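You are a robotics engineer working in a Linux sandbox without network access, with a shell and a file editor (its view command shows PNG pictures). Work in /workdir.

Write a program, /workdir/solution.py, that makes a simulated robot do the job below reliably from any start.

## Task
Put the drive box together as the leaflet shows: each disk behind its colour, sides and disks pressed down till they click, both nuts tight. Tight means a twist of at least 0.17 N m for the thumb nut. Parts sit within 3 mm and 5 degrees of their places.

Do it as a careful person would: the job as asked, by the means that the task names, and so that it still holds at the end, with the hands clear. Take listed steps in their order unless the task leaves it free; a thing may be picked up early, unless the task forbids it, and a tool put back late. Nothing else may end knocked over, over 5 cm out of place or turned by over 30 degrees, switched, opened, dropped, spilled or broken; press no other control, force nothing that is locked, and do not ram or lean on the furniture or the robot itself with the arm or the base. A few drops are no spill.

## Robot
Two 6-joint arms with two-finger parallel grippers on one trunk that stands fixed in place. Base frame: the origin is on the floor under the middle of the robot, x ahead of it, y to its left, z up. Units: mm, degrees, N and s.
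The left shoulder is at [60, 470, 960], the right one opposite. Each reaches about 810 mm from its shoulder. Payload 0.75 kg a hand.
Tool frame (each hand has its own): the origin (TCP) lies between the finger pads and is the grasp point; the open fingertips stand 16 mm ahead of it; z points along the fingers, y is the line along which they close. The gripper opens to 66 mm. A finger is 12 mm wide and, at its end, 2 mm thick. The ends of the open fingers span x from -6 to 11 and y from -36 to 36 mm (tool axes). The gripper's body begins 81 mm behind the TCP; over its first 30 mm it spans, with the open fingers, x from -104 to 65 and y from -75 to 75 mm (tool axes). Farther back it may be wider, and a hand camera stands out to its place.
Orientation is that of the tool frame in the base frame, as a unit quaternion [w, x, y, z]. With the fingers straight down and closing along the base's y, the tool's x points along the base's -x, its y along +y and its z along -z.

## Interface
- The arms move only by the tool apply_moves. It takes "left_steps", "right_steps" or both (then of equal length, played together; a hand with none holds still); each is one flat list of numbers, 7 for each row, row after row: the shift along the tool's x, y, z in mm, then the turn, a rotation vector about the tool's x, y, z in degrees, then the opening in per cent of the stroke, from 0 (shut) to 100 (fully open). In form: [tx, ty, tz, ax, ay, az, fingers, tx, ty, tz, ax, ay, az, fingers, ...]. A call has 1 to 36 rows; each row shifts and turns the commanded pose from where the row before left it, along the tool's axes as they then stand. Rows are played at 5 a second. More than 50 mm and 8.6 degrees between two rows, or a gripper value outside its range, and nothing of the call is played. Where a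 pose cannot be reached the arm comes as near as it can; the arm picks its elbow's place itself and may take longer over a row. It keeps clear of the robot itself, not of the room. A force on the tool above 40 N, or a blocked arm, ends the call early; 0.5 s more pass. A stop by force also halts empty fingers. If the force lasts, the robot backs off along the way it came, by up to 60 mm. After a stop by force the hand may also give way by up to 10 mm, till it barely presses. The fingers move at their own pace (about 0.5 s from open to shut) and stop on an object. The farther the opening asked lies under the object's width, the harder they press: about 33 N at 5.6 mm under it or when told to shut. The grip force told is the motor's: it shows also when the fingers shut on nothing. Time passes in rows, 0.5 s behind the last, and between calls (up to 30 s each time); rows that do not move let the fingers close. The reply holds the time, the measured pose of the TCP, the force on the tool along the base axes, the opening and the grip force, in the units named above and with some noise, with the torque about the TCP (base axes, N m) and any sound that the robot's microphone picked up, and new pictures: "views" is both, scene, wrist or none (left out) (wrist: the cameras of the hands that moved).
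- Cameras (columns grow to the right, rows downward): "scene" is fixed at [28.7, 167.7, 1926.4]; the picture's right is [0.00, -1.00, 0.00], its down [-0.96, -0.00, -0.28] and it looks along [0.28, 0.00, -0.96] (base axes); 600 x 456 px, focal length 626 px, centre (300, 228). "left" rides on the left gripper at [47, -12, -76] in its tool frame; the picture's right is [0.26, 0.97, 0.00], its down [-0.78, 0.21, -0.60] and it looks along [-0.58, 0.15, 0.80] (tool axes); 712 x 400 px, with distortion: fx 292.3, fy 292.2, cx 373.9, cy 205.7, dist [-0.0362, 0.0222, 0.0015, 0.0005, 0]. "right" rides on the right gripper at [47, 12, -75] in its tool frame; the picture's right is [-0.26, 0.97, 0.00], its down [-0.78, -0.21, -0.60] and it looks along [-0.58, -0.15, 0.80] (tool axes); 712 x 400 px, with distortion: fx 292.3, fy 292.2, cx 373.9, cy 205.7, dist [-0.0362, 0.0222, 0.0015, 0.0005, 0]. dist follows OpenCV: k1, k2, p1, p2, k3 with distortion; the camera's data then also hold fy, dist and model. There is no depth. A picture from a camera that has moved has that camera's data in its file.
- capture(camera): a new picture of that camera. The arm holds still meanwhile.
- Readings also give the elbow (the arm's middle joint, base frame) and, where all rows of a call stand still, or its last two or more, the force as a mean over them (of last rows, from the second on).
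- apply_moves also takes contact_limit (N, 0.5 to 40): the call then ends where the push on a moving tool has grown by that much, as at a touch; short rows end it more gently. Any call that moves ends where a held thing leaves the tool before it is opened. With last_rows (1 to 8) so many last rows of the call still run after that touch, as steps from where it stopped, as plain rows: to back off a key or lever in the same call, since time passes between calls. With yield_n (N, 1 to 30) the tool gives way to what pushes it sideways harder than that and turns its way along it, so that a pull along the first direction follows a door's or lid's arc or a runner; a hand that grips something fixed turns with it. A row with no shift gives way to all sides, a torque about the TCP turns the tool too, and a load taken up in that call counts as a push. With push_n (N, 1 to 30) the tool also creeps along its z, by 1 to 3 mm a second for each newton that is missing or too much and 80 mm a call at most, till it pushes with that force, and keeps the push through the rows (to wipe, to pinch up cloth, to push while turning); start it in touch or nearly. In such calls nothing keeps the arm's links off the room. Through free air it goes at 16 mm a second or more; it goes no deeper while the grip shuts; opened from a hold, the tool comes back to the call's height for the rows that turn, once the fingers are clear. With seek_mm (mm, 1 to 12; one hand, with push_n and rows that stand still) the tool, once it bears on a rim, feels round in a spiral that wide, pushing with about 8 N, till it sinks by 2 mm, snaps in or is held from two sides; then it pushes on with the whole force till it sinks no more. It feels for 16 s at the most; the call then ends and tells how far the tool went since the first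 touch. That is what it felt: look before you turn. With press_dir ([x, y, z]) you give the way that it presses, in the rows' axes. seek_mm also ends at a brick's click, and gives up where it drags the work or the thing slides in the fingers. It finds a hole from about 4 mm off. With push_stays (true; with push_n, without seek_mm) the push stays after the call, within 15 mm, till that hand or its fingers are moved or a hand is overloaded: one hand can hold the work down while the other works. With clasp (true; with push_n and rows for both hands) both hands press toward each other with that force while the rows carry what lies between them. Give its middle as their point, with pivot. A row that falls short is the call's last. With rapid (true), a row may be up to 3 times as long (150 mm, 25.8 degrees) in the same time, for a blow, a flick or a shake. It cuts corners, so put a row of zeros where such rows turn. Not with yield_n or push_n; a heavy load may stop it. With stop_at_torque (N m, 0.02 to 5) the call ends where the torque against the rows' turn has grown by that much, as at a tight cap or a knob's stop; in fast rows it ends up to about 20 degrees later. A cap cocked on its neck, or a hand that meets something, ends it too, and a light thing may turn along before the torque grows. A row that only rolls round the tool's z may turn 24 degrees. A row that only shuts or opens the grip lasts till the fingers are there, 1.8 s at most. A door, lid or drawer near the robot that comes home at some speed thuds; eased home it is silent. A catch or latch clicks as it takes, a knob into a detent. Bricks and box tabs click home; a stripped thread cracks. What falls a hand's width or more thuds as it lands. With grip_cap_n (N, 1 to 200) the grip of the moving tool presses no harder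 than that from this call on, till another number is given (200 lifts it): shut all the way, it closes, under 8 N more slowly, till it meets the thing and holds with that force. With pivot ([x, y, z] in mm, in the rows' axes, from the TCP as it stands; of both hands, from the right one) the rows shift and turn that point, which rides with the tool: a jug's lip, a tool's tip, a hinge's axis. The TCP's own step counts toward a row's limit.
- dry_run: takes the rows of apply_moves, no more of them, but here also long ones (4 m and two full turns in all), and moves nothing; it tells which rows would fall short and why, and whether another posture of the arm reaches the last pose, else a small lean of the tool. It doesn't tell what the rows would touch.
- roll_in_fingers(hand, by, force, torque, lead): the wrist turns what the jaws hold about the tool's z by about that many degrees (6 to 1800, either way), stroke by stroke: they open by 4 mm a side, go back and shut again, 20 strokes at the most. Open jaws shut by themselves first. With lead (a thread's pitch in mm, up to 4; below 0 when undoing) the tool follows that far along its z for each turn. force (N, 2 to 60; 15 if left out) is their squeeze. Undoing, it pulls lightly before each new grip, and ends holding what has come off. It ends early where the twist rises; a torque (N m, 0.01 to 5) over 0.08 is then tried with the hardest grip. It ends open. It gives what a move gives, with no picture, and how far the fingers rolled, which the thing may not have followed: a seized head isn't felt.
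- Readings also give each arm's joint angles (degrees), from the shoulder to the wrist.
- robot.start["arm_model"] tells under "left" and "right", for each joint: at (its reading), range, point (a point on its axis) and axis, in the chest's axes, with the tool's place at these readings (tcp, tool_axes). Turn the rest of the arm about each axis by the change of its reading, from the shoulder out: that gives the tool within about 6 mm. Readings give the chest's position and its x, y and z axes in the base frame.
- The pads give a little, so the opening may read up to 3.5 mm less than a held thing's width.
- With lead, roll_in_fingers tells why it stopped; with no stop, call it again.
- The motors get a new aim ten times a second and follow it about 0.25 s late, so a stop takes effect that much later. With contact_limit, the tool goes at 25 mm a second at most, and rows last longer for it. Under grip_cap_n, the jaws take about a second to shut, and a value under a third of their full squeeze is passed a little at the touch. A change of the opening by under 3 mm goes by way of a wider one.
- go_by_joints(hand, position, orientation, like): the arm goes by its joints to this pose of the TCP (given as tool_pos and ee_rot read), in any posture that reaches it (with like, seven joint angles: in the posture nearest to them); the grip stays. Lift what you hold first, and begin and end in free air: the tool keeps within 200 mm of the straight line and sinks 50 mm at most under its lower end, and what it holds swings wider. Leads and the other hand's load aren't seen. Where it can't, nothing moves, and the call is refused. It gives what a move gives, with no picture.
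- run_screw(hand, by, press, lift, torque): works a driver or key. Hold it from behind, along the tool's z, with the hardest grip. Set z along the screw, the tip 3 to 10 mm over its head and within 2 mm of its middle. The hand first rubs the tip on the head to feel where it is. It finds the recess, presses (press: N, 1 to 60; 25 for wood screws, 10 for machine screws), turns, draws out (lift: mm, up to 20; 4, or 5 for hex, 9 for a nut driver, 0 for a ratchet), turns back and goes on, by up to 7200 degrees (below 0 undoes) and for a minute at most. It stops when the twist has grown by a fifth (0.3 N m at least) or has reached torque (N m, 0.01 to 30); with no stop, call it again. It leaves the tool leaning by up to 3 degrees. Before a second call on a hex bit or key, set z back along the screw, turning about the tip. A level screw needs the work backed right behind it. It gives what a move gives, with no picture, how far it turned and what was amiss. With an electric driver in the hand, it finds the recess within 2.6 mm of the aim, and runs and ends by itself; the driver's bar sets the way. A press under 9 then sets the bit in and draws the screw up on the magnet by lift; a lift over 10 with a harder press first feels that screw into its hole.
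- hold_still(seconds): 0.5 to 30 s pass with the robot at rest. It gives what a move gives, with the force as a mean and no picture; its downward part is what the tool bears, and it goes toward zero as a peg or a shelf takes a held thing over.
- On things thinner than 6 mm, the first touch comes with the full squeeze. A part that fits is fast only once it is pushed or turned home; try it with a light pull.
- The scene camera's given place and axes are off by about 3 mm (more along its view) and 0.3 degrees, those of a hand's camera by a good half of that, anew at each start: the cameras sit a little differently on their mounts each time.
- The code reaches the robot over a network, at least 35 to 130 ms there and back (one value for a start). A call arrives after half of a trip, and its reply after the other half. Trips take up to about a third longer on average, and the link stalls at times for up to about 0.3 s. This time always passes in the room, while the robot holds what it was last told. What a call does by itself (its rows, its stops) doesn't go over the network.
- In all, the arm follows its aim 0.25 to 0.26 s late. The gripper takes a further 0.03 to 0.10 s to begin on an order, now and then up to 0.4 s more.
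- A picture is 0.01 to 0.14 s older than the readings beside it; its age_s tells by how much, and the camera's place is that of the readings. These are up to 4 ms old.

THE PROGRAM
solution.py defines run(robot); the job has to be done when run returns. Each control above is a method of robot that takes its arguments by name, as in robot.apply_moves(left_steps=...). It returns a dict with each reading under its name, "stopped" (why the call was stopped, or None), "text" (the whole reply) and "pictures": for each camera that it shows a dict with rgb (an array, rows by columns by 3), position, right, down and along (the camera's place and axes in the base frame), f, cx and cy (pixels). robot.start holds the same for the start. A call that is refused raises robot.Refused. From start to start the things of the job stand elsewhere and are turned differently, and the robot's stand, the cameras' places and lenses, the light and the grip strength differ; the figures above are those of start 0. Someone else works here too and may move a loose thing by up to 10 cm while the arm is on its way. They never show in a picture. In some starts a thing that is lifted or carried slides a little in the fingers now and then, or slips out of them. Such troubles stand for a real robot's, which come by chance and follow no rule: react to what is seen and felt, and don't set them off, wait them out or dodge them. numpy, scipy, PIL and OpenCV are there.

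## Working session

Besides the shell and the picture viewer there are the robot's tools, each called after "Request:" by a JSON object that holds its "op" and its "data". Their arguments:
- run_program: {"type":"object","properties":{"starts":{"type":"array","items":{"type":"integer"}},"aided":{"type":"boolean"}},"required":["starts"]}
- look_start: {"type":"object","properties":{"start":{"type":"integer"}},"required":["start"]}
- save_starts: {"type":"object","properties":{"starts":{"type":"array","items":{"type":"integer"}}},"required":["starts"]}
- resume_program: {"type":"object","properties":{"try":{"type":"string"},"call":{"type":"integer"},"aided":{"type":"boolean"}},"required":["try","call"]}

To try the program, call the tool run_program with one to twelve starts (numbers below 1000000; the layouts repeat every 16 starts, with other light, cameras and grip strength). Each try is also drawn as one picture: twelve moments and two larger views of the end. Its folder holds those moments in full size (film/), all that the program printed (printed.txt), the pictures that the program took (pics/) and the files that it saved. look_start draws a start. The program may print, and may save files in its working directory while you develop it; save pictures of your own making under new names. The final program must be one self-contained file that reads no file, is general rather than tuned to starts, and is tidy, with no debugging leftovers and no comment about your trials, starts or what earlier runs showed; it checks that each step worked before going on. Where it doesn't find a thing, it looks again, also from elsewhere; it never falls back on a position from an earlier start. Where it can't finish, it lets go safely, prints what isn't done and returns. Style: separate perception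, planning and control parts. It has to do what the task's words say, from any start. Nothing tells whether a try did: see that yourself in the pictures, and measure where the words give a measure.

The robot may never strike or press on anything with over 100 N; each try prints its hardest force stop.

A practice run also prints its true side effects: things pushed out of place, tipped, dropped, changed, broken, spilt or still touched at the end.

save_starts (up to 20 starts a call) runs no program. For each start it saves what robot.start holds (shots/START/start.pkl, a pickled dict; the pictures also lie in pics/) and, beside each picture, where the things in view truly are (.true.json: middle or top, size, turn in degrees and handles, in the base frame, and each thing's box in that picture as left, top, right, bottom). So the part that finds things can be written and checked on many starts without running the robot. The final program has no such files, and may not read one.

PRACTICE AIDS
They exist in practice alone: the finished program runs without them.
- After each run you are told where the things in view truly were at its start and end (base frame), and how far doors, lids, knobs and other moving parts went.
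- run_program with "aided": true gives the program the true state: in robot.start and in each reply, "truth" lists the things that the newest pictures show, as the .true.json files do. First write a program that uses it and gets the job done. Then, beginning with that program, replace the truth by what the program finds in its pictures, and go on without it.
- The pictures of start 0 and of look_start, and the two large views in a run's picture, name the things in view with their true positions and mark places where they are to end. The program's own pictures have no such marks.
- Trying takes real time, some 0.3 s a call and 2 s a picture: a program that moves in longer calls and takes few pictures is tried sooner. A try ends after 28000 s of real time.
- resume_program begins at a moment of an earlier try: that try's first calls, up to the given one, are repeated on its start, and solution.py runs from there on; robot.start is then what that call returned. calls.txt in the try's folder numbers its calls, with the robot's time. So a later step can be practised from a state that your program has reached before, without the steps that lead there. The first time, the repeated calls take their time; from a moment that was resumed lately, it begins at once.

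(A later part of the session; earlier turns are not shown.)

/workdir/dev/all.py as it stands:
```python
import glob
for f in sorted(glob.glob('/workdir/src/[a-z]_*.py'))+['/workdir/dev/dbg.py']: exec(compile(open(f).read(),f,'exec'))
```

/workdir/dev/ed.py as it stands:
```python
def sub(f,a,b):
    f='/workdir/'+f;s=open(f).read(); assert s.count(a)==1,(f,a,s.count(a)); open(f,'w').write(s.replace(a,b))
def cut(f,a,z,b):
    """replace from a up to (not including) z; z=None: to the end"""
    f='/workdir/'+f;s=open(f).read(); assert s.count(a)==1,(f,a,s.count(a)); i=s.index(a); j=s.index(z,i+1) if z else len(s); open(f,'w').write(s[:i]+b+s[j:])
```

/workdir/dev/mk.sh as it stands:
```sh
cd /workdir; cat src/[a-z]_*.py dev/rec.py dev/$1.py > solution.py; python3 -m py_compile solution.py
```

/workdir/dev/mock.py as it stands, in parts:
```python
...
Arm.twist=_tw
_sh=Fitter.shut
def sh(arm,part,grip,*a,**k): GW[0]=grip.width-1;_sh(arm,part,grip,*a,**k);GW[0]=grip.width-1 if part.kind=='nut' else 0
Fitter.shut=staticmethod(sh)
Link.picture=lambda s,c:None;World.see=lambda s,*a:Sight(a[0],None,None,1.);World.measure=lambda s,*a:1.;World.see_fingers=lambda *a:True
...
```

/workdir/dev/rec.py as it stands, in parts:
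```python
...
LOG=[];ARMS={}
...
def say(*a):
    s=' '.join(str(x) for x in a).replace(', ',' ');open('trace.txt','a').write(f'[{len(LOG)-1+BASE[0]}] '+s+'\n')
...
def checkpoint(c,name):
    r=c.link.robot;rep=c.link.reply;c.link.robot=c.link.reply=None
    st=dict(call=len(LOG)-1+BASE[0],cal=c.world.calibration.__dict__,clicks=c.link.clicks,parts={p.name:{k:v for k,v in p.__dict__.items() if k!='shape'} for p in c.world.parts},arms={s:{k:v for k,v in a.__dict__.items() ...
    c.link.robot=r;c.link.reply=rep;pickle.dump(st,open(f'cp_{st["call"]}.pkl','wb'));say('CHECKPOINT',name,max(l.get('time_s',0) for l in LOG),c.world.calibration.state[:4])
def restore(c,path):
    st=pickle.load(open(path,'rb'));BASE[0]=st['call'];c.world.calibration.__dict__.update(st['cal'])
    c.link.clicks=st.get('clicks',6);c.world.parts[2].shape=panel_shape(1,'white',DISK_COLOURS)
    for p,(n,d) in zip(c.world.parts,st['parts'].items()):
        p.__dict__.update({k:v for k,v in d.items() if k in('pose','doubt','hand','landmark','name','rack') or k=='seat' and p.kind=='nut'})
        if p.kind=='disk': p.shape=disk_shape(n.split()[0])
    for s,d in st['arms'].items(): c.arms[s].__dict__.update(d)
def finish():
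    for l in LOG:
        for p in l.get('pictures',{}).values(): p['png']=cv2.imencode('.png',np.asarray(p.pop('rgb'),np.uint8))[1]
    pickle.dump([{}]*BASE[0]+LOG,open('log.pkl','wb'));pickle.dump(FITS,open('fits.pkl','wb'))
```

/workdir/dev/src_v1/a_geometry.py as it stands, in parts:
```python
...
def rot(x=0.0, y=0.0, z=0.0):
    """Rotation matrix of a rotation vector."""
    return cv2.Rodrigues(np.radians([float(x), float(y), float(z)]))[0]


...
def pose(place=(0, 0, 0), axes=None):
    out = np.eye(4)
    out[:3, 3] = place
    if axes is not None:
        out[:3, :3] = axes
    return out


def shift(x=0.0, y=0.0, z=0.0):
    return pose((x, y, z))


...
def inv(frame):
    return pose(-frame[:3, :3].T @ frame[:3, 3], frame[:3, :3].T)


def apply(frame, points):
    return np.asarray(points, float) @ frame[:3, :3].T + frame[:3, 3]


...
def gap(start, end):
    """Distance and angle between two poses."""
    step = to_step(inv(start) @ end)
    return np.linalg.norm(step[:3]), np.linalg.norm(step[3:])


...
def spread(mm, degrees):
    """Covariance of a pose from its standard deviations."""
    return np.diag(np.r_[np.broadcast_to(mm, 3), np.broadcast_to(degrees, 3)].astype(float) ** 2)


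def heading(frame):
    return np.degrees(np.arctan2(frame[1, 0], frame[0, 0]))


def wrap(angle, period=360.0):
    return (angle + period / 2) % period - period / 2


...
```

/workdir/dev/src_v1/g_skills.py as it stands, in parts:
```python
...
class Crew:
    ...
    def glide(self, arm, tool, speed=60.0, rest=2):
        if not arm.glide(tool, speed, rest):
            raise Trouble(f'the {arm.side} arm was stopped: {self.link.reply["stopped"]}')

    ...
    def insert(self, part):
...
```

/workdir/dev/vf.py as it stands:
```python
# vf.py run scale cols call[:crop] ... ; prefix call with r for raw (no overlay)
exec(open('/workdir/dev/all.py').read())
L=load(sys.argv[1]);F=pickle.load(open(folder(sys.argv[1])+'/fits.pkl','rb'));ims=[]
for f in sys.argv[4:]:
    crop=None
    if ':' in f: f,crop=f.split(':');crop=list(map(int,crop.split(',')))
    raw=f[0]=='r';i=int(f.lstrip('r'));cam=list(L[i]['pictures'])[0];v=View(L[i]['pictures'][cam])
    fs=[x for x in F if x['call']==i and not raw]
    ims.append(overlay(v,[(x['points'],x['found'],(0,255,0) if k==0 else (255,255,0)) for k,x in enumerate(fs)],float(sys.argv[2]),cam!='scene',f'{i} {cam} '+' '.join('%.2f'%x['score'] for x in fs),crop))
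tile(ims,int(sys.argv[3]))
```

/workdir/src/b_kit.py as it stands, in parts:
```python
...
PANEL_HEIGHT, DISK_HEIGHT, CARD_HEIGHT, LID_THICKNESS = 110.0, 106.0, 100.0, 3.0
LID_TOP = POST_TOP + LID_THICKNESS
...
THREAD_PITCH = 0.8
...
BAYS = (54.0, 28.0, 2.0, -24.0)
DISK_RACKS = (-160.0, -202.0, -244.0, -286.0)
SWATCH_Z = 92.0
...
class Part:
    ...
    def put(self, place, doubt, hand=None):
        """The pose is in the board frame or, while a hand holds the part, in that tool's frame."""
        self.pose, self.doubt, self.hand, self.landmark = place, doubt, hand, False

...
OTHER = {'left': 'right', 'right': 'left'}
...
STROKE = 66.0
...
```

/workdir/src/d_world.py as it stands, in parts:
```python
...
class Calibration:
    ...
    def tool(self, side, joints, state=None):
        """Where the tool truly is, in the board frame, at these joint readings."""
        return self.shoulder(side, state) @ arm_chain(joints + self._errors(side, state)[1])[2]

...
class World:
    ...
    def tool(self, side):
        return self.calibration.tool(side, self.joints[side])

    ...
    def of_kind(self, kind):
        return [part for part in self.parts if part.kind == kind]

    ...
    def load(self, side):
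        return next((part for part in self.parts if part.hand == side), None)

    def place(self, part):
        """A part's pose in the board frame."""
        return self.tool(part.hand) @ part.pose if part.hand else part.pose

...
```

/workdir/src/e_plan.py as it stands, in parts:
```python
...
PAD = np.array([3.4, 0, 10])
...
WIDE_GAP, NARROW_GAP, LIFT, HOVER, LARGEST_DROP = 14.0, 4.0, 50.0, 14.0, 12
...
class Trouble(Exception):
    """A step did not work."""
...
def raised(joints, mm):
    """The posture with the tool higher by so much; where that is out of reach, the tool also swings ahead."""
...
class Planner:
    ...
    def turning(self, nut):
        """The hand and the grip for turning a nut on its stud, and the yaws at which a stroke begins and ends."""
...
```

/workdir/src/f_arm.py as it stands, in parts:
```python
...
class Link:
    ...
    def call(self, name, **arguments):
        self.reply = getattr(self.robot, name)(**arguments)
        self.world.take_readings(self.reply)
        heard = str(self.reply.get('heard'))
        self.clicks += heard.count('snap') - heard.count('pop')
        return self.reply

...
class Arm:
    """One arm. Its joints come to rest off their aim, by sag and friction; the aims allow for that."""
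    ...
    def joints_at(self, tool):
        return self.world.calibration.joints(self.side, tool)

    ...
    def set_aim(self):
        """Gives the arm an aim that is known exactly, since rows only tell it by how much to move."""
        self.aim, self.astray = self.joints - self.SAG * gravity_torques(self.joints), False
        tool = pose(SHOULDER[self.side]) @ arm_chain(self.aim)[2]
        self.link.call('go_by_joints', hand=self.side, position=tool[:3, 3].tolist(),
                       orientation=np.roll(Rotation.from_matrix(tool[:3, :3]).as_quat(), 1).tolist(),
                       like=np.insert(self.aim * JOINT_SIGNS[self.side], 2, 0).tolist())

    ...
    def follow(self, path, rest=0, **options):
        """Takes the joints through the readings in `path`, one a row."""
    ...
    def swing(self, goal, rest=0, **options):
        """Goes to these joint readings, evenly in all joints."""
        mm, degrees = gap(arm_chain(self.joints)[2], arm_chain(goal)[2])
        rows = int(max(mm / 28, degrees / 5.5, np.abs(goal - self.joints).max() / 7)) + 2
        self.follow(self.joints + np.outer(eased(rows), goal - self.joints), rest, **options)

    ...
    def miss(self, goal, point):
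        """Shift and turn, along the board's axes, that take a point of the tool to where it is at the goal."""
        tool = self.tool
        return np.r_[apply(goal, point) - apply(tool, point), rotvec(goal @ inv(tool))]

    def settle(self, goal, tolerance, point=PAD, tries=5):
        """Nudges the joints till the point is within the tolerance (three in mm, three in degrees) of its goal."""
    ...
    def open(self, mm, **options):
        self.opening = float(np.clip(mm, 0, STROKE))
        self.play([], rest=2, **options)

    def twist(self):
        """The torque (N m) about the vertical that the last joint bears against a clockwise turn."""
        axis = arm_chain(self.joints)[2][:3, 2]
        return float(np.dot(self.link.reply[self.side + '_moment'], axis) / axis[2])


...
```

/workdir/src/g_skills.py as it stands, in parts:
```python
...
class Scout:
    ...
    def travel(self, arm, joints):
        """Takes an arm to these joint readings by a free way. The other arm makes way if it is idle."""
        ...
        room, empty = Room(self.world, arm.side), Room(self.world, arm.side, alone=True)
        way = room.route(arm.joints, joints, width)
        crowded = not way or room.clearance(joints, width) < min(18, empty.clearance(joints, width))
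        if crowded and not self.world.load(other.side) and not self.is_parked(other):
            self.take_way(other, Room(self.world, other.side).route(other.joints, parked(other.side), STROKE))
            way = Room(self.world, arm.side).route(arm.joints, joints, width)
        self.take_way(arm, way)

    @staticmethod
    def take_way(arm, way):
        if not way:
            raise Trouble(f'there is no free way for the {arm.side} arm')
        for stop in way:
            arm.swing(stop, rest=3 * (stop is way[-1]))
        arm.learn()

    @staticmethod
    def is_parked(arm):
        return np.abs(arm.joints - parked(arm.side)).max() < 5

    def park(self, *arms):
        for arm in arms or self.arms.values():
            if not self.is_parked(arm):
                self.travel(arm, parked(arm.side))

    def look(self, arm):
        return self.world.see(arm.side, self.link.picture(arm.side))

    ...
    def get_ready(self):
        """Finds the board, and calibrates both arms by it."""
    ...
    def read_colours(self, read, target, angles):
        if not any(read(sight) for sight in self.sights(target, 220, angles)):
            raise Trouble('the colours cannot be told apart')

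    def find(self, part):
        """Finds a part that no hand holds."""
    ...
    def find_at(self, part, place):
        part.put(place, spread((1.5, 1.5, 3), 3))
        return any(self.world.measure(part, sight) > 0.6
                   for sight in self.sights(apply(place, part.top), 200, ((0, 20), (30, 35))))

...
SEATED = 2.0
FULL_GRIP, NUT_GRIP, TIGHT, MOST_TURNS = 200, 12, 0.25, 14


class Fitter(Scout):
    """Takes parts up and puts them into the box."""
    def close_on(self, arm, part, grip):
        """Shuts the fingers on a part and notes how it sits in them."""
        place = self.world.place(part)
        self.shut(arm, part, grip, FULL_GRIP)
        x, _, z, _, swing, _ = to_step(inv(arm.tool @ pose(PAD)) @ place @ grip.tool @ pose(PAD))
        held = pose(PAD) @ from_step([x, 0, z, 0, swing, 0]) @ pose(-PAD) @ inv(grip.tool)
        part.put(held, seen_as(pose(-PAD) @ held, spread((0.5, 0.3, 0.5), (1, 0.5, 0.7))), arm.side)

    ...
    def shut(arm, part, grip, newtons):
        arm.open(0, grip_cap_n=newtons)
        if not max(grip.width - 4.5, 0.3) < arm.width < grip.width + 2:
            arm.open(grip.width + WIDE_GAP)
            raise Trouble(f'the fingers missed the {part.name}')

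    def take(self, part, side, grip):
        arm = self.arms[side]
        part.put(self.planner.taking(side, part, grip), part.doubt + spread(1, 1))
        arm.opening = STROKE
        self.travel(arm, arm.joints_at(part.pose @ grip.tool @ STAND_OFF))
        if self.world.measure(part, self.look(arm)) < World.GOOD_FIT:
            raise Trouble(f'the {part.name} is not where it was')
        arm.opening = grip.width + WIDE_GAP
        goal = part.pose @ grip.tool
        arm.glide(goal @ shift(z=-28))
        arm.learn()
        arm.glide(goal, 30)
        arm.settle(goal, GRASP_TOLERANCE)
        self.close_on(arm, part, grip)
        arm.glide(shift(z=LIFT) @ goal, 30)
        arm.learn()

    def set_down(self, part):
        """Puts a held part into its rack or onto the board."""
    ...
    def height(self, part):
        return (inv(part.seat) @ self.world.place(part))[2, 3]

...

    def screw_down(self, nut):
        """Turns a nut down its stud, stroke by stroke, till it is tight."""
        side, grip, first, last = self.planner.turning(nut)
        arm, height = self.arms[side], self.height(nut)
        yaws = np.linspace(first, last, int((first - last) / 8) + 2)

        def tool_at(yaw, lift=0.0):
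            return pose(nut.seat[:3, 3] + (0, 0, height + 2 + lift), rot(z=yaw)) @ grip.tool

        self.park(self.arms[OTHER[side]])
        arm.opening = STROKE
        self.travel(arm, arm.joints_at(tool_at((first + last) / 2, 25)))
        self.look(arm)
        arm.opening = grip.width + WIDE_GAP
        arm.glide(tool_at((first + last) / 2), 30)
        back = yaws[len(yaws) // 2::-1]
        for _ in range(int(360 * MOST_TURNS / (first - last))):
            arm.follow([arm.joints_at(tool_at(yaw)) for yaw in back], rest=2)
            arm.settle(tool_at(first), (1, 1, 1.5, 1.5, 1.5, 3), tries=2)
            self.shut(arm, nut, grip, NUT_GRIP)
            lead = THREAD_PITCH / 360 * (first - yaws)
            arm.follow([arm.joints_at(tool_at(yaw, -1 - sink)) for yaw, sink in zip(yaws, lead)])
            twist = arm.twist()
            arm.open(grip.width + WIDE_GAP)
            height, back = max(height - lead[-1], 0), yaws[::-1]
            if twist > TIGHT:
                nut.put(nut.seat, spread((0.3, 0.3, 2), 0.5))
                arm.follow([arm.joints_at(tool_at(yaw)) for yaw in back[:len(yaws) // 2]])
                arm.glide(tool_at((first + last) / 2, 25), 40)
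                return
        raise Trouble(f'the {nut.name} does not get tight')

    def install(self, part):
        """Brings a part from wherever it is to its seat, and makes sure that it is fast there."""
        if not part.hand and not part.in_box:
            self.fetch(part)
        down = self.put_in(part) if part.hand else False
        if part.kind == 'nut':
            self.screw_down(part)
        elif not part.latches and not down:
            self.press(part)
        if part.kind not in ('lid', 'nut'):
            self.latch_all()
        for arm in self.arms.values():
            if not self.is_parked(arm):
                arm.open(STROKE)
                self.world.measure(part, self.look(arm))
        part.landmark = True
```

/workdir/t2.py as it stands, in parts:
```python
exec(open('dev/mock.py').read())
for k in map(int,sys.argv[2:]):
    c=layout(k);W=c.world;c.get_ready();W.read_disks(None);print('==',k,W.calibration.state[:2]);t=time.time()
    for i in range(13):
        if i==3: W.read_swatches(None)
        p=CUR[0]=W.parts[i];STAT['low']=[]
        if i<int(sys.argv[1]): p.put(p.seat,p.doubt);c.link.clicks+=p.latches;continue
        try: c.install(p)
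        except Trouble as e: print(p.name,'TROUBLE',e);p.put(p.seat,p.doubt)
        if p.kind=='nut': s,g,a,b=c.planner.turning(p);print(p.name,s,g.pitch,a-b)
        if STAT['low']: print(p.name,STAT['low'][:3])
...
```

```bash
cd /workdir; cat /tmp/t2.txt; grep -v ' see ' runs/015_start0/trace.txt | tail -22 | cut -c1-150; cat >> src/g_skills.py <<'E'

    def get_clear(self):
        """After a mishap: notes whether a hand has lost its load, and lifts the hands out of the work."""
        for arm in self.arms.values():
            part = self.world.load(arm.side)
            if part:
                arm.open(0)
            if part and arm.width < 0.5:
                part.put(self.world.place(part), part.doubt)
            elif not part:
                arm.open(arm.width + NARROW_GAP)
            if part and part.hand and gap(self.world.place(part), shift(z=self.height(part)) @ part.seat)[0] < 15:
                arm.glide(shift(z=max(part.rim + HOVER - self.height(part), 0)) @ arm.tool, 30)
            elif not self.is_parked(arm) and arm.tool[2, 3] < LID_TOP + LIFT:
                arm.swing(raised(arm.joints, LIFT), rest=2)
            if arm.astray:
                arm.set_aim()
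E
cat > src/h_job.py <<'E'


# =====================================================================================================
# The job
# =====================================================================================================

TRIES = 5


def install_with_retries(fitter, part):
    for attempt in range(TRIES):
        try:
            if attempt:
                fitter.get_clear()
                if not part.hand:
                    fitter.find(part)
            fitter.install(part)
            return
        except Trouble as trouble:
            print(f'{part.name}, try {attempt + 1}: {trouble}')
    raise Trouble(f'the {part.name} could not be put in')


def assemble(fitter, done):
    world = fitter.world
    fitter.get_ready()
    fitter.read_colours(world.read_disks, (80, np.mean(DISK_RACKS), DISK_HEIGHT), ((0, 10), (30, 25), (-20, 0)))
    front = world.of_kind('panel')[1]
    while len(done) < len(world.parts):
        part = world.parts[len(done)]
        install_with_retries(fitter, part)
        done.append(part)
        if part is front:
            fitter.read_colours(world.read_swatches, apply(front.seat, (0, np.mean(BAYS), SWATCH_Z)),
                                ((25, 45), (0, 55), (45, 30)))


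def stand_down(fitter):
    """Sets down what is still held, and takes both hands away from the work."""
    for part in fitter.world.parts:
        if part.hand:
            fitter.set_down(part)
    fitter.park()


def run(robot):
    fitter, done = Fitter(robot), []
    steps = [stand_down]
    try:
        assemble(fitter, done)
        print('The drive box is put together.')
    except (Trouble, robot.Refused) as trouble:
        print(f'Stopped: {trouble}.')
        print('Not done:', ', '.join(part.name for part in fitter.world.parts if part not in done))
        steps.insert(0, Fitter.get_clear)
    for step in steps:
        try:
            step(fitter)
        except (Trouble, robot.Refused) as trouble:
            print(f'While taking the hands away: {trouble}.')
E
cat > dev/e10.py <<'E'

def run(robot):
    global NUT_GRIP,TIGHT
    LOG.append(dict(robot.start));c=Fitter(robot);W=c.world;P=c.planner
    try:
        restore(c,'/workdir/runs/011_start0/cp_346.pkl');c.link.call('hold_still',seconds=.5)
        for a in c.arms.values(): a.astray=False
        for p in W.parts[3:10]: p.pose=p.seat
        NUT_GRIP,TIGHT=10,.13
        for p in W.parts[10:12]:
            install_with_retries(c,p);checkpoint(c,p.name+' in')
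    except Trouble as e: print(e)
    except Exception: traceback.print_exc()
    finally: finish()
E
sh dev/mk.sh e10
```

```text
[376]  mv l [-0.5 0.9 0.1 0.2 -0.1 0.0] w 15.2 F [-7 4 0] Mz -0.03 tw -0.03 g 32.3
[377]  mv l [-0.3 0.5 0.3 0.3 0.1 0.1] w 20.3 F [-7 4 -1] Mz -0.02 tw -0.02 g 0.0
[378]  mv l tip [0.4 -0.2 166.3] w 20.3 F [1 0 -4] Mz -0.04 tw -0.04 g 0.1
[379]  mv l tip [0.6 -0.7 166.9] w 65.9 F [1 -1 -4] Mz -0.05 tw -0.05 g 0.0
[380] measure lid l 380 0.92 327 step [-0.6 1.2 0.6 -0.2 -0.5 -0.0] off [-0.6 1.2 0.6 -0.2 -0.5 -0.0] ([0.7 -1.2 -0.3] 0)
[381]  mv r tip [-116.3 -99.9 239.5] w 65.9 F [0 2 2] Mz -0.05 tw 0.03 g 0.1
[382] measure lid r 382 0.88 294 step [-0.0 -0.2 -0.1 0.1 0.0 -0.0] off [-0.7 1.0 0.4 -0.0 -0.5 -0.1] ([0.7 -1.0 -0.1] 0)
[382] CHECKPOINT lid in 708.9 [421.77 225.2  752.17   0.08]
[383]  mv l tip [-114.8 304.4 261.5] w 65.9 F [6 1 2] Mz -0.04 tw -0.04 g 0.1
[384]  mv r tip [-115.3 -694.1 261.7] w 65.9 F [6 0 2] Mz 0.02 tw 0.02 g 0.0
[386]  mv l tip [-135.2 -130.6 166.6] w 65.9 F [-3 6 0] Mz 0.02 tw 0.02 g 0.0
[387]  mv l tip [-128.3 -143.6 75.2] w 65.9 F [-3 5 1] Mz 0.03 tw 0.03 g 0.1
[388] measure left nut l 388 0.91 58 step [0.0 0.6 0.1 -0.0 -0.0 0.0] off [-110.0 -256.9 -127.4 -0.0 -0.0 0.0] ([-0.0 -0.1 -0.1] 0)
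[388] measure left nut l 388 0.0 13 step [0.0 0.0 0.0 0.0 0.0 0.0] off [130.0 -367.5 -127.5 0.0 0.0 0.0] ([-260.0 22.5 -0.0] 0)
[388] measure left nut l 388 0.0 13 step [0.0 0.0 0.0 0.0 0.0 0.0] off [152.5 -380.0 -139.5 0.0 0.0 0.0] ([-282.5 35.0 12.0] 0)
[388] measure left nut l 388 0.22 74 step [0.0 0.0 0.0 0.0 0.0 0.0] off [-210.0 -310.0 -139.5 0.0 0.0 0.0] ([80.0 -35.0 12.0] 0)
[388] measure right nut l 388 0.0 13 step [0.0 0.0 0.0 0.0 0.0 0.0] off [130.0 -167.5 -127.5 0.0 0.0 0.0] ([-260.0 22.5 -0.0] 0)
[388] measure right nut l 388 0.0 13 step [0.0 0.0 0.0 0.0 0.0 0.0] off [152.5 -180.0 -139.5 0.0 0.0 0.0] ([-282.5 35.0 12.0] 0)
[388] measure right nut l 388 0.22 74 step [0.0 0.0 0.0 0.0 0.0 0.0] off [-210.0 -110.0 -139.5 0.0 0.0 0.0] ([80.0 -35.0 12.0] 0)
[388] measure right nut l 388 0.0 18 step [0.0 0.0 0.0 0.0 0.0 0.0] off [202.5 -202.5 -139.5 0.0 0.0 0.0] ([-332.5 57.5 12.0] 0)
[389]  mv l tip [-111.0 -155.1 51.3] w 65.9 F [-5 6 1] Mz 0.05 tw 0.05 g 0.0
[390] measure left nut l 390 0.0 72 step [0.0 0.0 0.0 0.0 0.0 0.0] off [-6.1 -279.3 -127.4 0.0 0.0 -36.1] ([13.0 -86.1 -0.1] 0)
```

Request:
{"op": "resume_program", "data": {"try": "011_start0", "call": 346, "aided": true}}

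```text
start 0: the program ran to its end; ended at 1098 s after 186 calls; force stops 0; side effects: store nut1 is still touched; store lid does not stay where it was left; picture: runs/016_start0/film.png
truly, at the start (base frame, mm): backplane board middle [300.0, 225.0, 764.0], turned -90.0 degrees; fan cassette middle [380.0, -61.0, 802.0], turned -90.0 degrees; dust filter middle [380.0, -1.0, 802.0], turned -90.0 degrees; controller card middle [380.0, 53.0, 802.0], turned -90.0 degrees; drive box lid middle [415.0, 505.0, 762.0], turned 0.0 degrees; front side panel middle [415.0, 427.0, 807.0], turned 0.0 degrees; rear side panel middle [415.0, 378.0, 807.0], turned 0.0 degrees; red disk drive middle [500.0, -19.0, 805.0], turned -90.0 degrees; yellow disk drive middle [500.0, 65.0, 805.0], turned -90.0 degrees; green disk drive middle [500.0, -61.0, 805.0], turned -90.0 degrees; blue disk drive middle [500.0, 23.0, 805.0], turned -90.0 degrees; thumb nut middle [310.0, 68.0, 760.0], turned -86.0 degrees; thumb nut middle [290.0, -20.0, 760.0], turned -90.0 degrees; drive box base middle [420.0, 225.0, 821.0], turned -90.0 degrees; blue job board middle [405.0, 225.0, 762.0], turned -90.0 degrees
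truly, at the end (base frame, mm): drive box lid middle [428.0, 228.0, 890.0], turned -88.0 degrees; front side panel middle [389.0, 226.0, 827.0], turned -88.0 degrees; thumb nut middle [328.0, -25.0, 763.0], turned -12.0 degrees; thumb nut middle [426.0, 327.0, 891.0], turned -66.0 degrees; drive box base middle [424.0, 227.0, 824.0], turned -88.0 degrees; blue job board middle [406.0, 225.0, 762.0], turned -90.0 degrees; drive box leaflet middle [706.0, 116.0, 873.0], turned -85.0 degrees
left nut, try 1: the left nut is not where it was
left nut, try 2: the left arm was stopped: stopped in row 20 (left hand): the held thing left the tool; the commanded pose is now the measured one
left nut, try 3: the left arm was stopped: stopped in row 25 (left hand): the held thing left the tool; the commanded pose is now the measured one
left nut, try 4: the left arm was stopped: stopped in row 19 (left hand): the held thing left the tool; the commanded pose is now the measured one
left nut, try 5: the left arm was stopped: stopped in row 2 (left hand): the held thing left the tool; the commanded pose is now the measured one
the left nut could not be put in
```

```bash
cd /workdir; cat /tmp/t2.txt; awk -F'[][]' '$2>=391 && $2<=470' runs/016_start0/trace.txt | grep -v ' see ' | grep -v ' 0.0 1[0-9] step' | sed 's/ Mz [-0-9.]*//; s/  mv//' | cut -c1-130
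```

```text
== 0 [420. 225.]
left nut left 0 300.0
right nut left 0 300.0
309 554.6 45
== 5 [520. 125.]
left nut left 0 300.0
right nut left 32 110.0
376 641.0 55
== 8 [520. 175.]
left nut left 0 300.0
right nut left 20 130.0
352 629.8 54
== 11 [370. 125.]
left nut left 0 300.0
right nut left 0 300.0
321 531.0 66
[391] l tip [-112.2 304.3 263.0] w 65.9 F [7 1 1] tw 0.02 g 0.1
[393] r tip [-153.9 -273.4 175.3] w 65.9 F [-4 -8 -1] tw 0.06 g 0.0
[394] r tip [-146.8 -258.8 75.8] w 65.9 F [-1 -2 3] tw -0.03 g 0.1
[395] measure left nut r 395 0.94 61 step [0.0 0.0 0.2 0.2 -0.2 -0.0] off [8.1 -368.5 -127.3 0.2 -0.1 21.9] ([-0.0 -0.0 -0.2] 0)
[395] measure left nut r 395 0.16 68 step [0.0 0.0 0.0 0.0 0.0 0.0] off [-52.8 -371.5 -139.5 0.0 0.0 21.9] ([57.5 -20.0 12.0] 0)
[395] measure left nut r 395 0.06 53 step [0.0 0.0 0.0 0.0 0.0 0.0] off [210.5 -403.1 -139.5 0.0 0.0 21.9] ([-140.0 105.5 15.0] 90
[395] measure right nut r 395 0.16 68 step [0.0 0.0 0.0 0.0 0.0 0.0] off [-187.5 -125.0 -139.5 0.0 0.0 0.0] ([57.5 -20.0 12.0] 0)
[395] measure right nut r 395 0.06 53 step [0.0 0.0 0.0 0.0 0.0 0.0] off [45.0 -252.5 -139.5 0.0 0.0 0.0] ([-140.0 105.5 15.0] 90)
[395] measure right nut r 395 0.07 68 step [0.0 0.0 0.0 0.0 0.0 0.0] off [-50.0 -252.5 -139.5 0.0 0.0 0.0] ([-45.0 105.5 15.0] 90)
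[396] r tip [-152.3 -272.9 174.6] w 65.9 F [1 4 -3] tw 0.01 g 0.1
[397] r tip [-113.6 -693.8 261.3] w 65.9 F [6 0 1] tw -0.04 g 0.1
[398] l tip [-132.7 -234.4 164.8] w 65.9 F [-4 9 -1] tw -0.02 g 0.0
[399] l tip [-130.2 -243.5 49.8] w 65.9 F [-4 9 1] tw 0.0 g 0.0
[400] measure left nut l 400 0.81 72 step [0.0 -0.0 0.2 0.2 -0.3 0.1] off [7.8 -368.6 -127.1 0.1 -0.4 -42.8] ([0.0 -0.0 -0.4] 0)
[401] l tip [-130.9 -243.0 28.1] w 37.8 F [1 -1 3] tw 0.03 g 0.1
[402] l tip [-131.2 -243.5 5.2] w 37.8 F [-4 5 10] tw 0.13 g 0.1
[403] l tip [-131.5 -243.9 4.8] w 37.8 F [-4 7 7] tw 0.06 g 0.0
[404] l tip [-132.0 -244.4 3.9] w 37.8 F [-8 14 9] tw 0.08 g 0.1
[405] l tip [-131.7 -245.6 4.2] w 37.8 F [-2 -2 3] tw 0.07 g 0.1
[406] l tip [-131.4 -246.7 4.0] w 37.8 F [-4 6 8] tw 0.06 g 0.0
[407] l tip [-128.1 -244.7 5.1] w 37.8 F [0 -4 0] tw -0.06 g 0.0
[408] l tip [-129.3 -245.5 5.2] w 21.4 F [-2 2 1] tw -0.01 g 32.9
[409] l [9.0 -370.2 -77.0 -0.2 -1.3 -42.7] w 21.4 F [3 -4 -5] tw 0.03 g 33.0
[410] l [1.4 -362.7 33.8 -1.4 -4.2 -42.7] w 21.4 F [0 0 -5] tw 0.05 g 32.1
[411] l [1.4 1.2 46.2 -0.2 -0.1 -0.0] w 21.4 F [8 -4 0] tw -0.01 g 32.7
[412] r tip [-112.9 -6.6 181.2] w 65.9 F [-2 -8 2] tw -0.17 g 0.1
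[414] measure left nut r 413 1.0 22 step [-0.5 0.0 -2.6 0.1 0.8 -0.0] off [0.6 1.5 43.6 -0.2 0.6 -0.1] ([0.8 -0.2 -0.1] 0)
[414] measure left nut l 414 0.84 64 step [0.3 0.1 0.1 -0.0 0.1 -0.0] off [0.9 1.6 43.7 -0.2 0.7 -0.1] ([0.4 -0.1 -0.2] 0)
[415] l [0.2 0.6 18.8 0.2 0.0 0.1] w 21.4 F [2 -2 3] tw 0.03 g 32.7
[417] measure left nut r 416 0.8 25 step [-0.2 0.0 0.1 0.0 0.3 -0.0] off [0.2 0.6 18.9 0.2 0.4 0.1] ([0.6 -0.5 -0.4] 0)
[417] measure left nut l 417 0.92 65 step [0.2 -0.0 0.0 -0.1 -0.5 0.0] off [0.4 0.6 18.9 0.1 -0.1 0.1] ([0.4 -0.4 -0.5] 0)
[418] l [0.7 0.5 13.6 0.1 -0.1 0.1] w 21.4 F [1 -1 3] tw 0.0 g 33.3
[419] l [-0.4 0.3 13.4 0.2 0.0 -0.1] w 21.4 F [0 0 -3] tw -0.03 g 32.9
[420] l [0.2 -0.6 13.7 0.3 -0.1 -0.5] w 21.4 F [-2 1 -2] tw 0.03 g 33.3
[421] l [-0.4 0.9 13.6 0.3 0.0 -0.3] w 21.4 F [-2 0 -2] tw -0.05 g 33.3
[422] l [1.2 -0.4 14.2 0.5 -0.4 -0.6] w 21.4 F [0 0 -1] tw 0.04 g 33.0
[423] l [0.1 0.5 14.0 0.2 0.0 -0.1] w 21.4 F [-2 1 1] tw -0.03 g 32.8
[424] l [0.1 -0.0 14.1 0.1 0.0 -0.3] w 21.4 F [0 0 -2] tw 0.04 g 33.0
[425] l [-0.1 0.2 5.0 0.0 -0.0 -0.1] w 21.4 F [2 0 7] tw -0.04 g 32.7
[426] l [-0.1 0.2 5.0 0.0 -0.0 -0.1] w 35.5 F [0 -1 1] tw -0.04 g 0.1
[427] l tip [3.0 98.9 176.4] w 35.5 F [0 0 -4] tw 0.01 g 0.0
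[428] r tip [-113.5 -695.6 261.8] w 65.9 F [7 0 2] tw -0.01 g 0.0
[429] l tip [-0.2 99.5 160.9] w 65.9 F [1 0 3] tw 0.03 g 0.0
[431] l tip [-0.1 100.1 137.6] w 37.8 F [1 0 3] tw 0.08 g 0.0
[432] l tip [0.1 99.4 137.9] w 37.8 F [5 -2 -1] tw 0.01 g 0.0
[433] l tip [0.2 99.8 138.0] w 23.0 F [8 -3 0] tw 0.01 g 8.9
[434] l tip [1.9 101.3 137.0] w 21.8 F [10 -4 -1] tw -0.0 g 9.3
[435] l tip [2.2 100.3 136.9] w 21.8 F [7 -2 1] tw -0.01 g 8.7
[436] l tip [1.5 100.8 136.9] w 37.8 F [8 -2 -1] tw 0.03 g 0.0
[437] l tip [0.2 99.8 137.1] w 37.8 F [7 -2 -1] tw 0.04 g 0.1
[438] l tip [-0.1 99.6 137.6] w 37.8 F [6 -2 -1] tw 0.06 g 0.0
[439] l tip [0.2 100.0 137.7] w 23.4 F [7 -3 1] tw -0.01 g 8.8
[440] l tip [0.3 100.1 136.7] w 23.4 F [7 -4 0] tw 0.02 g 8.7
[441] l tip [0.2 100.2 136.8] w 23.4 F [7 -3 0] tw 0.04 g 9.4
[442] l tip [0.1 100.2 136.8] w 38.2 F [5 -3 -1] tw 0.02 g 0.1
[443] l tip [0.3 99.7 137.0] w 38.2 F [7 -2 -2] tw 0.02 g 0.2
[444] l tip [-0.0 100.3 137.1] w 38.2 F [4 -1 -3] tw 0.03 g 0.1
[445] l tip [-0.2 100.3 137.3] w 23.0 F [6 -1 0] tw 0.02 g 8.6
[446] l tip [1.4 101.0 136.6] w 21.8 F [10 -4 0] tw 0.04 g 9.1
[447] l tip [1.6 100.3 136.6] w 21.8 F [4 -3 0] tw -0.02 g 8.6
[448] l tip [1.0 100.7 136.4] w 37.8 F [7 -4 -1] tw 0.05 g 0.1
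[449] l tip [0.9 101.3 137.5] w 37.8 F [7 -2 0] tw 0.04 g 0.1
[450] l tip [-0.0 100.1 137.6] w 37.8 F [5 -1 -1] tw 0.03 g 0.0
[451] l tip [0.6 99.8 137.8] w 37.8 F [-3 2 1] tw -0.03 g 0.1
[452] l tip [0.7 100.3 136.3] w 37.8 F [-5 1 0] tw -0.02 g 0.1
[453] l tip [-0.2 100.3 135.8] w 23.0 F [-4 2 0] tw 0.01 g 8.2
[454] l tip [-0.3 99.9 134.5] w 23.4 F [5 -3 -3] tw 0.01 g 8.9
[455] l tip [-0.3 99.9 134.4] w 23.0 F [9 -4 -3] tw 0.09 g 8.9
[456] l tip [0.3 100.9 136.0] w 38.2 F [7 -3 0] tw -0.03 g 0.1
[457] l tip [0.6 100.3 137.3] w 38.2 F [6 -3 -3] tw 0.02 g 0.0
[458] l tip [0.8 101.2 136.7] w 38.2 F [8 -3 -1] tw -0.08 g 0.0
[459] l tip [0.3 101.0 135.2] w 38.2 F [-5 3 -1] tw 0.0 g 0.0
[460] l tip [-0.1 100.3 135.4] w 38.2 F [3 -1 -1] tw 0.01 g 0.0
[461] l tip [-0.1 100.2 135.5] w 23.0 F [4 -2 0] tw -0.02 g 8.3
[462] l tip [1.8 101.0 134.2] w 21.8 F [10 -3 -3] tw -0.04 g 8.4
[463] l tip [1.9 100.3 134.2] w 21.8 F [8 -4 -4] tw 0.04 g 8.6
[464] l tip [1.9 100.6 135.9] w 37.8 F [7 -4 -2] tw 0.03 g 0.1
[465] l tip [1.0 101.1 137.5] w 37.8 F [6 -3 -1] tw 0.07 g 0.1
[466] l tip [0.7 101.4 137.6] w 37.8 F [6 -2 -1] tw -0.01 g 0.1
[467] l tip [0.5 100.9 136.1] w 37.8 F [-3 0 2] tw -0.03 g 0.0
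[468] l tip [0.2 101.2 133.9] w 37.8 F [-3 1 1] tw 0.04 g 0.1
[469] l tip [-0.1 100.8 133.1] w 23.4 F [1 0 3] tw 0.05 g 8.8
[470] l tip [-0.8 99.6 132.6] w 23.4 F [10 -6 -6] tw 0.05 g 8.5
```

View /workdir/runs/016_start0/film.png

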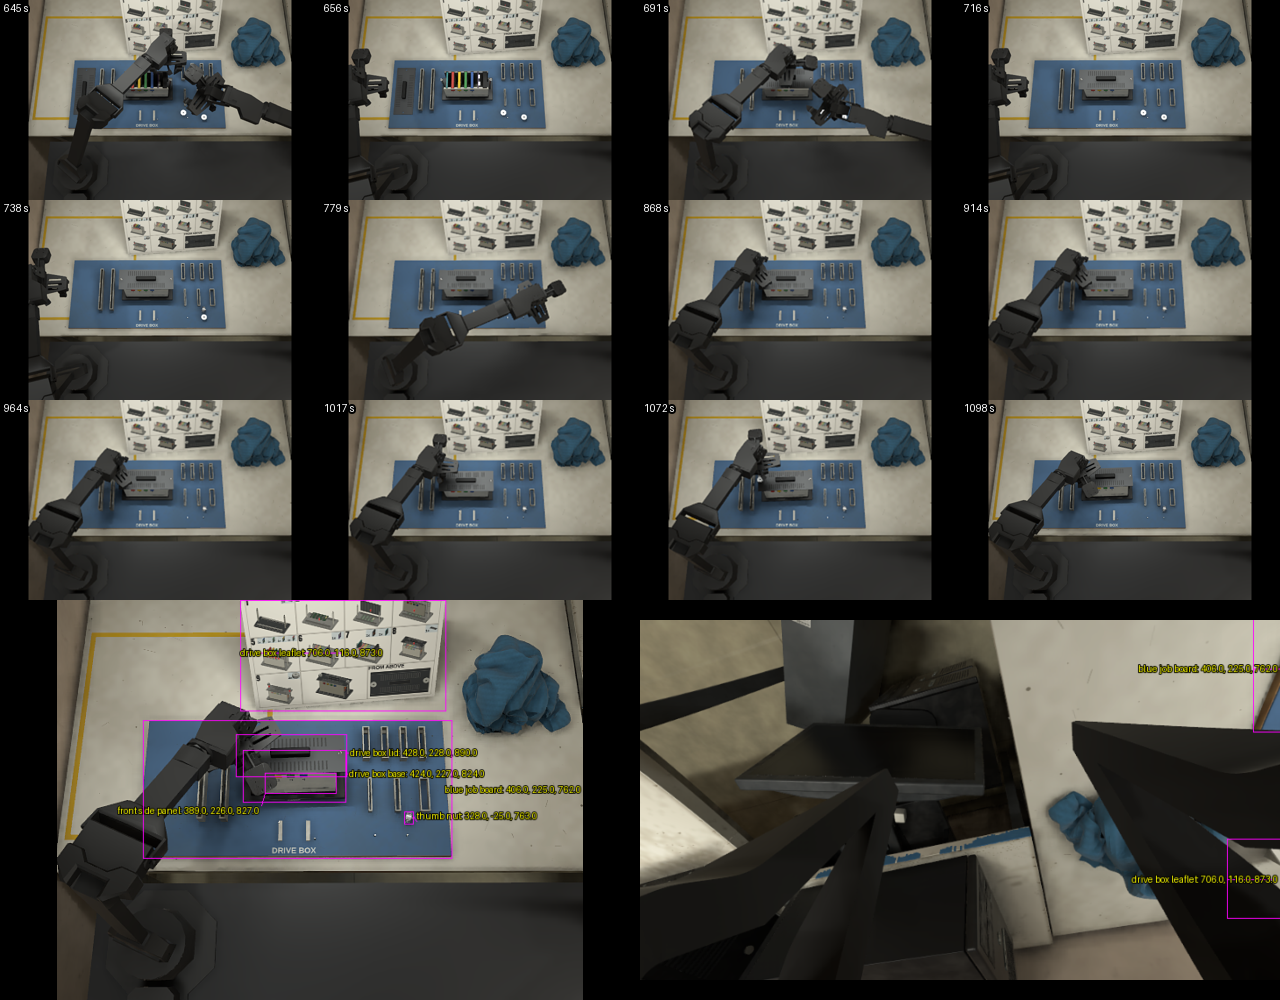

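```bash
cd /workdir; awk -F'[][]' '$2>=471' runs/016_start0/trace.txt | grep -v ' see ' | grep -v 'w 3[78]' | sed 's/ Mz [-0-9.]*//; s/  mv//' | cut -c1-130; python3 dev/vf.py 016_start0 1 2 r388 r395 413 414
```

```text
[471] l tip [-0.7 99.9 132.4] w 23.4 F [8 -4 -5] tw 0.04 g 8.8
[476] l tip [-0.2 100.8 134.1] w 23.0 F [-6 2 1] tw -0.08 g 9.0
[477] l tip [0.6 100.4 133.5] w 21.8 F [10 -5 -4] tw -0.02 g 9.4
[478] l tip [0.8 100.3 133.7] w 21.8 F [8 -5 -5] tw 0.01 g 9.0
[484] l tip [0.0 100.3 135.0] w 23.4 F [-2 0 0] tw -0.01 g 8.6
[485] l tip [0.6 100.0 135.5] w 22.6 F [6 -4 0] tw -0.04 g 6.3
[486] l tip [0.6 100.2 136.1] w 23.4 F [7 -4 0] tw 0.11 g 9.5
[492] l tip [-0.2 100.7 132.7] w 23.0 F [-2 1 4] tw 0.01 g 9.1
[493] STOPPED stopped in row 20 (left hand): the held thing left the tool; the commanded pose is now the measured one
[493] l tip [9.6 98.5 136.4] w 4.3 F [4 0 -2] tw 0.02 g 2.5
[494] l tip [9.5 99.2 136.7] w 9.4 F [1 0 -1] tw -0.02 g 0.2
[495] l tip [11.0 97.7 195.1] w 9.4 F [1 0 -5] tw 0.02 g 0.0
[497] r tip [-116.5 -695.6 262.4] w 65.9 F [0 0 1] tw 0.0 g 0.0
[498] l tip [-58.4 109.6 221.4] w 65.5 F [6 -2 1] tw 0.01 g 0.0
[499] measure left nut l 499 0.96 50 step [-4.2 -0.7 -3.0 -0.2 -2.0 0.3] off [-4.2 -0.7 -3.0 -0.2 -2.0 0.3] ([3.9 -0.8 2.5] 0)
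[500] l tip [0.3 99.7 150.5] w 65.5 F [-7 3 -1] tw -0.05 g 0.0
[502] l tip [-2.4 94.3 127.2] w 45.2 F [0 -2 12] tw -0.08 g 0.3
[505] l tip [-2.4 95.3 127.7] w 21.8 F [3 -5 4] tw -0.1 g 7.9
[506] STOPPED stopped in row 25 (left hand): the held thing left the tool; the commanded pose is now the measured one
[506] l tip [-9.5 89.8 133.3] w 0.0 F [-7 -1 -2] tw 0.04 g 12.1
[507] l tip [-10.5 88.0 133.5] w 2.7 F [-7 -2 1] tw 0.06 g 0.0
[508] l tip [-2.9 91.4 192.2] w 3.9 F [1 0 -5] tw 0.03 g 0.0
[510] r tip [-116.2 -695.7 262.4] w 65.9 F [0 -1 0] tw -0.0 g 0.0
[511] l tip [-58.4 109.1 219.4] w 65.9 F [6 -2 2] tw 0.03 g 0.1
[512] measure left nut l 512 0.94 50 step [-3.9 -0.4 -2.4 0.1 -1.8 0.0] off [-3.9 -0.4 -2.4 0.1 -1.8 0.0] ([4.5 -1.0 1.9] 0)
[513] l tip [0.9 99.7 150.3] w 65.9 F [-6 3 -2] tw -0.06 g 0.1
[515] l tip [0.2 100.4 127.7] w 42.1 F [1 0 4] tw 0.05 g 0.1
[518] l tip [-1.5 96.5 130.5] w 22.2 F [1 -3 1] tw 0.04 g 8.8
[519] STOPPED stopped in row 19 (left hand): the held thing left the tool; the commanded pose is now the measured one
[519] l tip [-9.1 85.2 135.4] w 0.0 F [0 -4 1] tw 0.0 g 0.8
[520] l tip [-9.6 82.8 135.6] w 3.5 F [-2 -3 -2] tw -0.0 g 0.0
[521] l tip [-4.3 84.3 192.6] w 3.9 F [1 0 -4] tw 0.01 g 0.1
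[523] r tip [-116.0 -695.8 262.4] w 65.9 F [0 0 0] tw 0.03 g 0.0
[524] l tip [-58.8 110.9 220.8] w 65.9 F [5 -3 0] tw -0.02 g 0.1
[525] measure left nut l 525 0.96 50 step [-3.4 0.0 -2.3 -0.1 -1.7 0.4] off [-3.4 0.0 -2.3 -0.1 -1.7 0.4] ([2.9 -1.2 2.7] 0)
[526] l tip [0.3 100.8 153.4] w 65.9 F [-7 2 -2] tw -0.06 g 0.1
[528] l tip [-0.8 98.9 127.5] w 39.0 F [-3 0 3] tw 0.01 g 0.5
[530] l tip [-2.1 96.7 130.0] w 22.6 F [3 -3 0] tw -0.01 g 8.8
[531] l tip [-7.3 89.1 132.6] w 4.3 F [-4 -4 6] tw 0.13 g 2.1
[532] STOPPED stopped in row 2 (left hand): the held thing left the tool; the commanded pose is now the measured one
[532] l tip [-9.6 90.0 132.6] w 0.0 F [-3 0 1] tw 0.03 g 26.2Traceback (most recent call last):
  File "/workdir/dev/vf.py", line 7, in <module>
    raw=f[0]=='r';i=int(f.lstrip('r'));cam=list(L[i]['pictures'])[0];v=View(L[i]['pictures'][cam])
                                           ~~~~~~~~~~~~~~~~~~~~~~^^^
IndexError: list index out of range
```

View /workdir/pics/a.png

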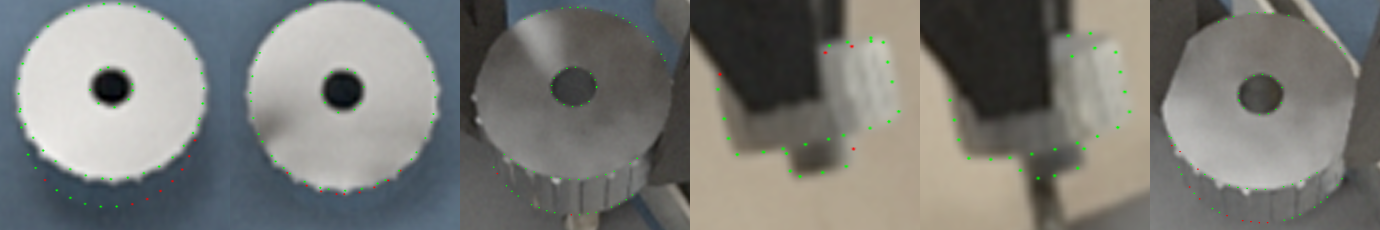

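```bash
cd /workdir; grep -c . runs/016_start0/trace.txt; grep 'measure right nut l' runs/016_start0/trace.txt | head -1 | cut -c1-30; python3 dev/vf.py 016_start0 1 2 r$(grep 'measure right nut l' runs/016_start0/trace.txt | head -1 | cut -c2-4) r395
```

```text
219
[384] measure right nut l 384 
```

View /workdir/pics/a.png

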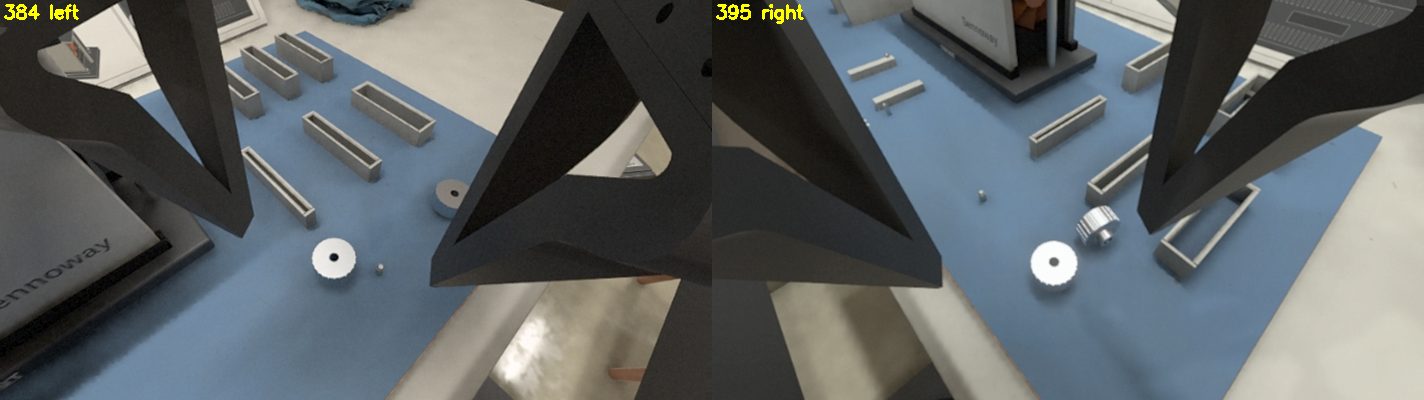

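```bash
cd /workdir; python3 - <<'E'
exec(open('dev/ed.py').read())
f='src/g_skills.py'
cut(f,"    def screw_down(self, nut):","    def install(self",'''    def screw_down(self, nut):
        """Runs a nut down its stud with a light grip, stroke by stroke, and tightens it with the full grip."""
        side, grip, first, last = self.planner.turning(nut)
        arm, middle = self.arms[side], (first + last) / 2
        spanner = Spanner(arm, nut, grip, np.clip(self.height(nut), 1, nut.rim / 2), middle)
        self.park(self.arms[OTHER[side]])
        arm.opening = STROKE
        self.travel(arm, arm.joints_at(spanner.tool(middle, 25)))
        self.look(arm)
        arm.opening = grip.width + WIDE_GAP
        arm.glide(spanner.tool(middle), 30)
        for _ in range(int(360 * MOST_TURNS / (first - last))):
            spanner.grip_at(first, NUT_GRIP)
            if spanner.run_to(last):
                continue
            spanner.grip_at(middle + 30, FULL_GRIP)
            if spanner.tighten():
                nut.put(nut.seat, spread((0.3, 0.3, 2), 0.5))
                spanner.release()
                arm.glide(spanner.tool(middle, 25), 40)
                arm.set_aim()
                return
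        raise Trouble(f'the {nut.name} does not get tight')

''')
cut(f,"    @staticmethod\n    def shut(arm","    def take(self","")
sub(f,"self.shut(arm, part, grip, FULL_GRIP)","arm.shut_on(part, grip, FULL_GRIP)")
sub(f,"FULL_GRIP, NUT_GRIP, TIGHT, MOST_TURNS = 200, 12, 0.25, 14\n",'''FULL_GRIP, NUT_GRIP = 200, 16
SNUG, TIGHT, MOST_TURNS = 0.07, 0.28, 14


class Spanner:
    """A hand that works round a nut on its stud."""

    def __init__(self, arm, nut, grip, height, yaw):
        self.arm, self.nut, self.grip, self.height, self.yaw = arm, nut, grip, height, yaw

    def tool(self, yaw, lift=0.0):
        return pose(self.nut.seat[:3, 3] + (0, 0, self.height + 1.5 + lift), rot(z=yaw)) @ self.grip.tool

    def turn_to(self, yaw, lift=0.0, **options):
        yaws = np.linspace(self.yaw, yaw, int(abs(yaw - self.yaw) / 7.6) + 2)[1:]
        try:
            self.arm.follow([self.arm.joints_at(self.tool(each, lift)) for each in yaws], **options)
            self.yaw = yaw
        except Trouble:
            self.yaw += wrap(heading(self.arm.tool @ inv(self.grip.tool)) - self.yaw)
            raise

    def release(self):
        self.arm.open(self.grip.width + WIDE_GAP)

    def grip_at(self, yaw, newtons):
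        if not self.arm.opening:
            self.release()
        self.turn_to(yaw, rest=2)
        self.arm.settle(self.tool(yaw), (1, 1, 1.5, 1.5, 1.5, 3), tries=3)
        self.arm.shut_on(self.nut, self.grip, newtons)

    def run_to(self, yaw):
        """Turns the nut clockwise. Tells whether it ran freely all the way."""
        for stop in np.linspace(self.yaw, yaw, int((self.yaw - yaw) / 76) + 2)[1:]:
            self.height = max(self.height - THREAD_PITCH * (self.yaw - stop) / 360, 0)
            try:
                self.turn_to(stop, -1, stop_at_torque=SNUG)
            except Trouble:
                return False
            if self.arm.twist() > 2 * SNUG or np.linalg.norm(self.arm.miss(self.tool(stop), PAD)[:2]) > 4:
                return False
        return True

    def tighten(self):
        """Turns the nut by small steps. Tells whether it has borne the twist that makes it tight."""
        for _ in range(30):
            self.turn_to(self.yaw - 2, rest=1)
            if self.arm.twist() > TIGHT:
                return True
        return False
''')
sub(f,"part.put(place, spread((1.5, 1.5, 3), 3))","part.put(place, spread((0.5, 0.5, 3), 1) if part.kind == 'nut' else spread((1.5, 1.5, 3), 3))")
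sub('src/f_arm.py',"    def twist(self):",'''    def shut_on(self, part, grip, newtons):
        """Shuts the fingers, and checks by their opening that they have the part."""
        self.open(0, grip_cap_n=newtons)
        if not max(grip.width - 4.5, 0.3) < self.width < grip.width + 2:
            self.open(grip.width + WIDE_GAP)
            raise Trouble(f'the fingers missed the {part.name}')

    def twist(self):''')
sub('dev/mock.py',"_sh=Fitter.shut\n","_sh=Arm.shut_on\n");sub('dev/mock.py',"Fitter.shut=staticmethod(sh)","Arm.shut_on=sh")
E
cat > dev/e10.py <<'E'

def tighten(self):
    top=0
    for _ in range(24):
        self.turn_to(self.yaw-1.5,rest=1);top=max(top,self.arm.twist());say('NOTE lag',(self.arm.aim-self.arm.joints)[5].round(2))
        if top>.6: break
    return top>.18
Spanner.tighten=tighten
def run(robot):
    LOG.append(dict(robot.start));c=Fitter(robot);W=c.world;P=c.planner
    try:
        restore(c,'/workdir/runs/011_start0/cp_346.pkl');c.link.call('hold_still',seconds=.5)
        for a in c.arms.values(): a.astray=False
        for p in W.parts[3:10]: p.pose=p.seat
        for p in W.parts[10:13]:
            install_with_retries(c,p);checkpoint(c,p.name+' in')
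    except Trouble as e: print(e)
    except Exception: traceback.print_exc()
    finally: finish()
E
python3 t2.py 11 5; sh dev/mk.sh e10
```

```text
== 5 [520. 125.]
left nut left 0 300.0
right nut left 32 110.0
73 144.6 8
```

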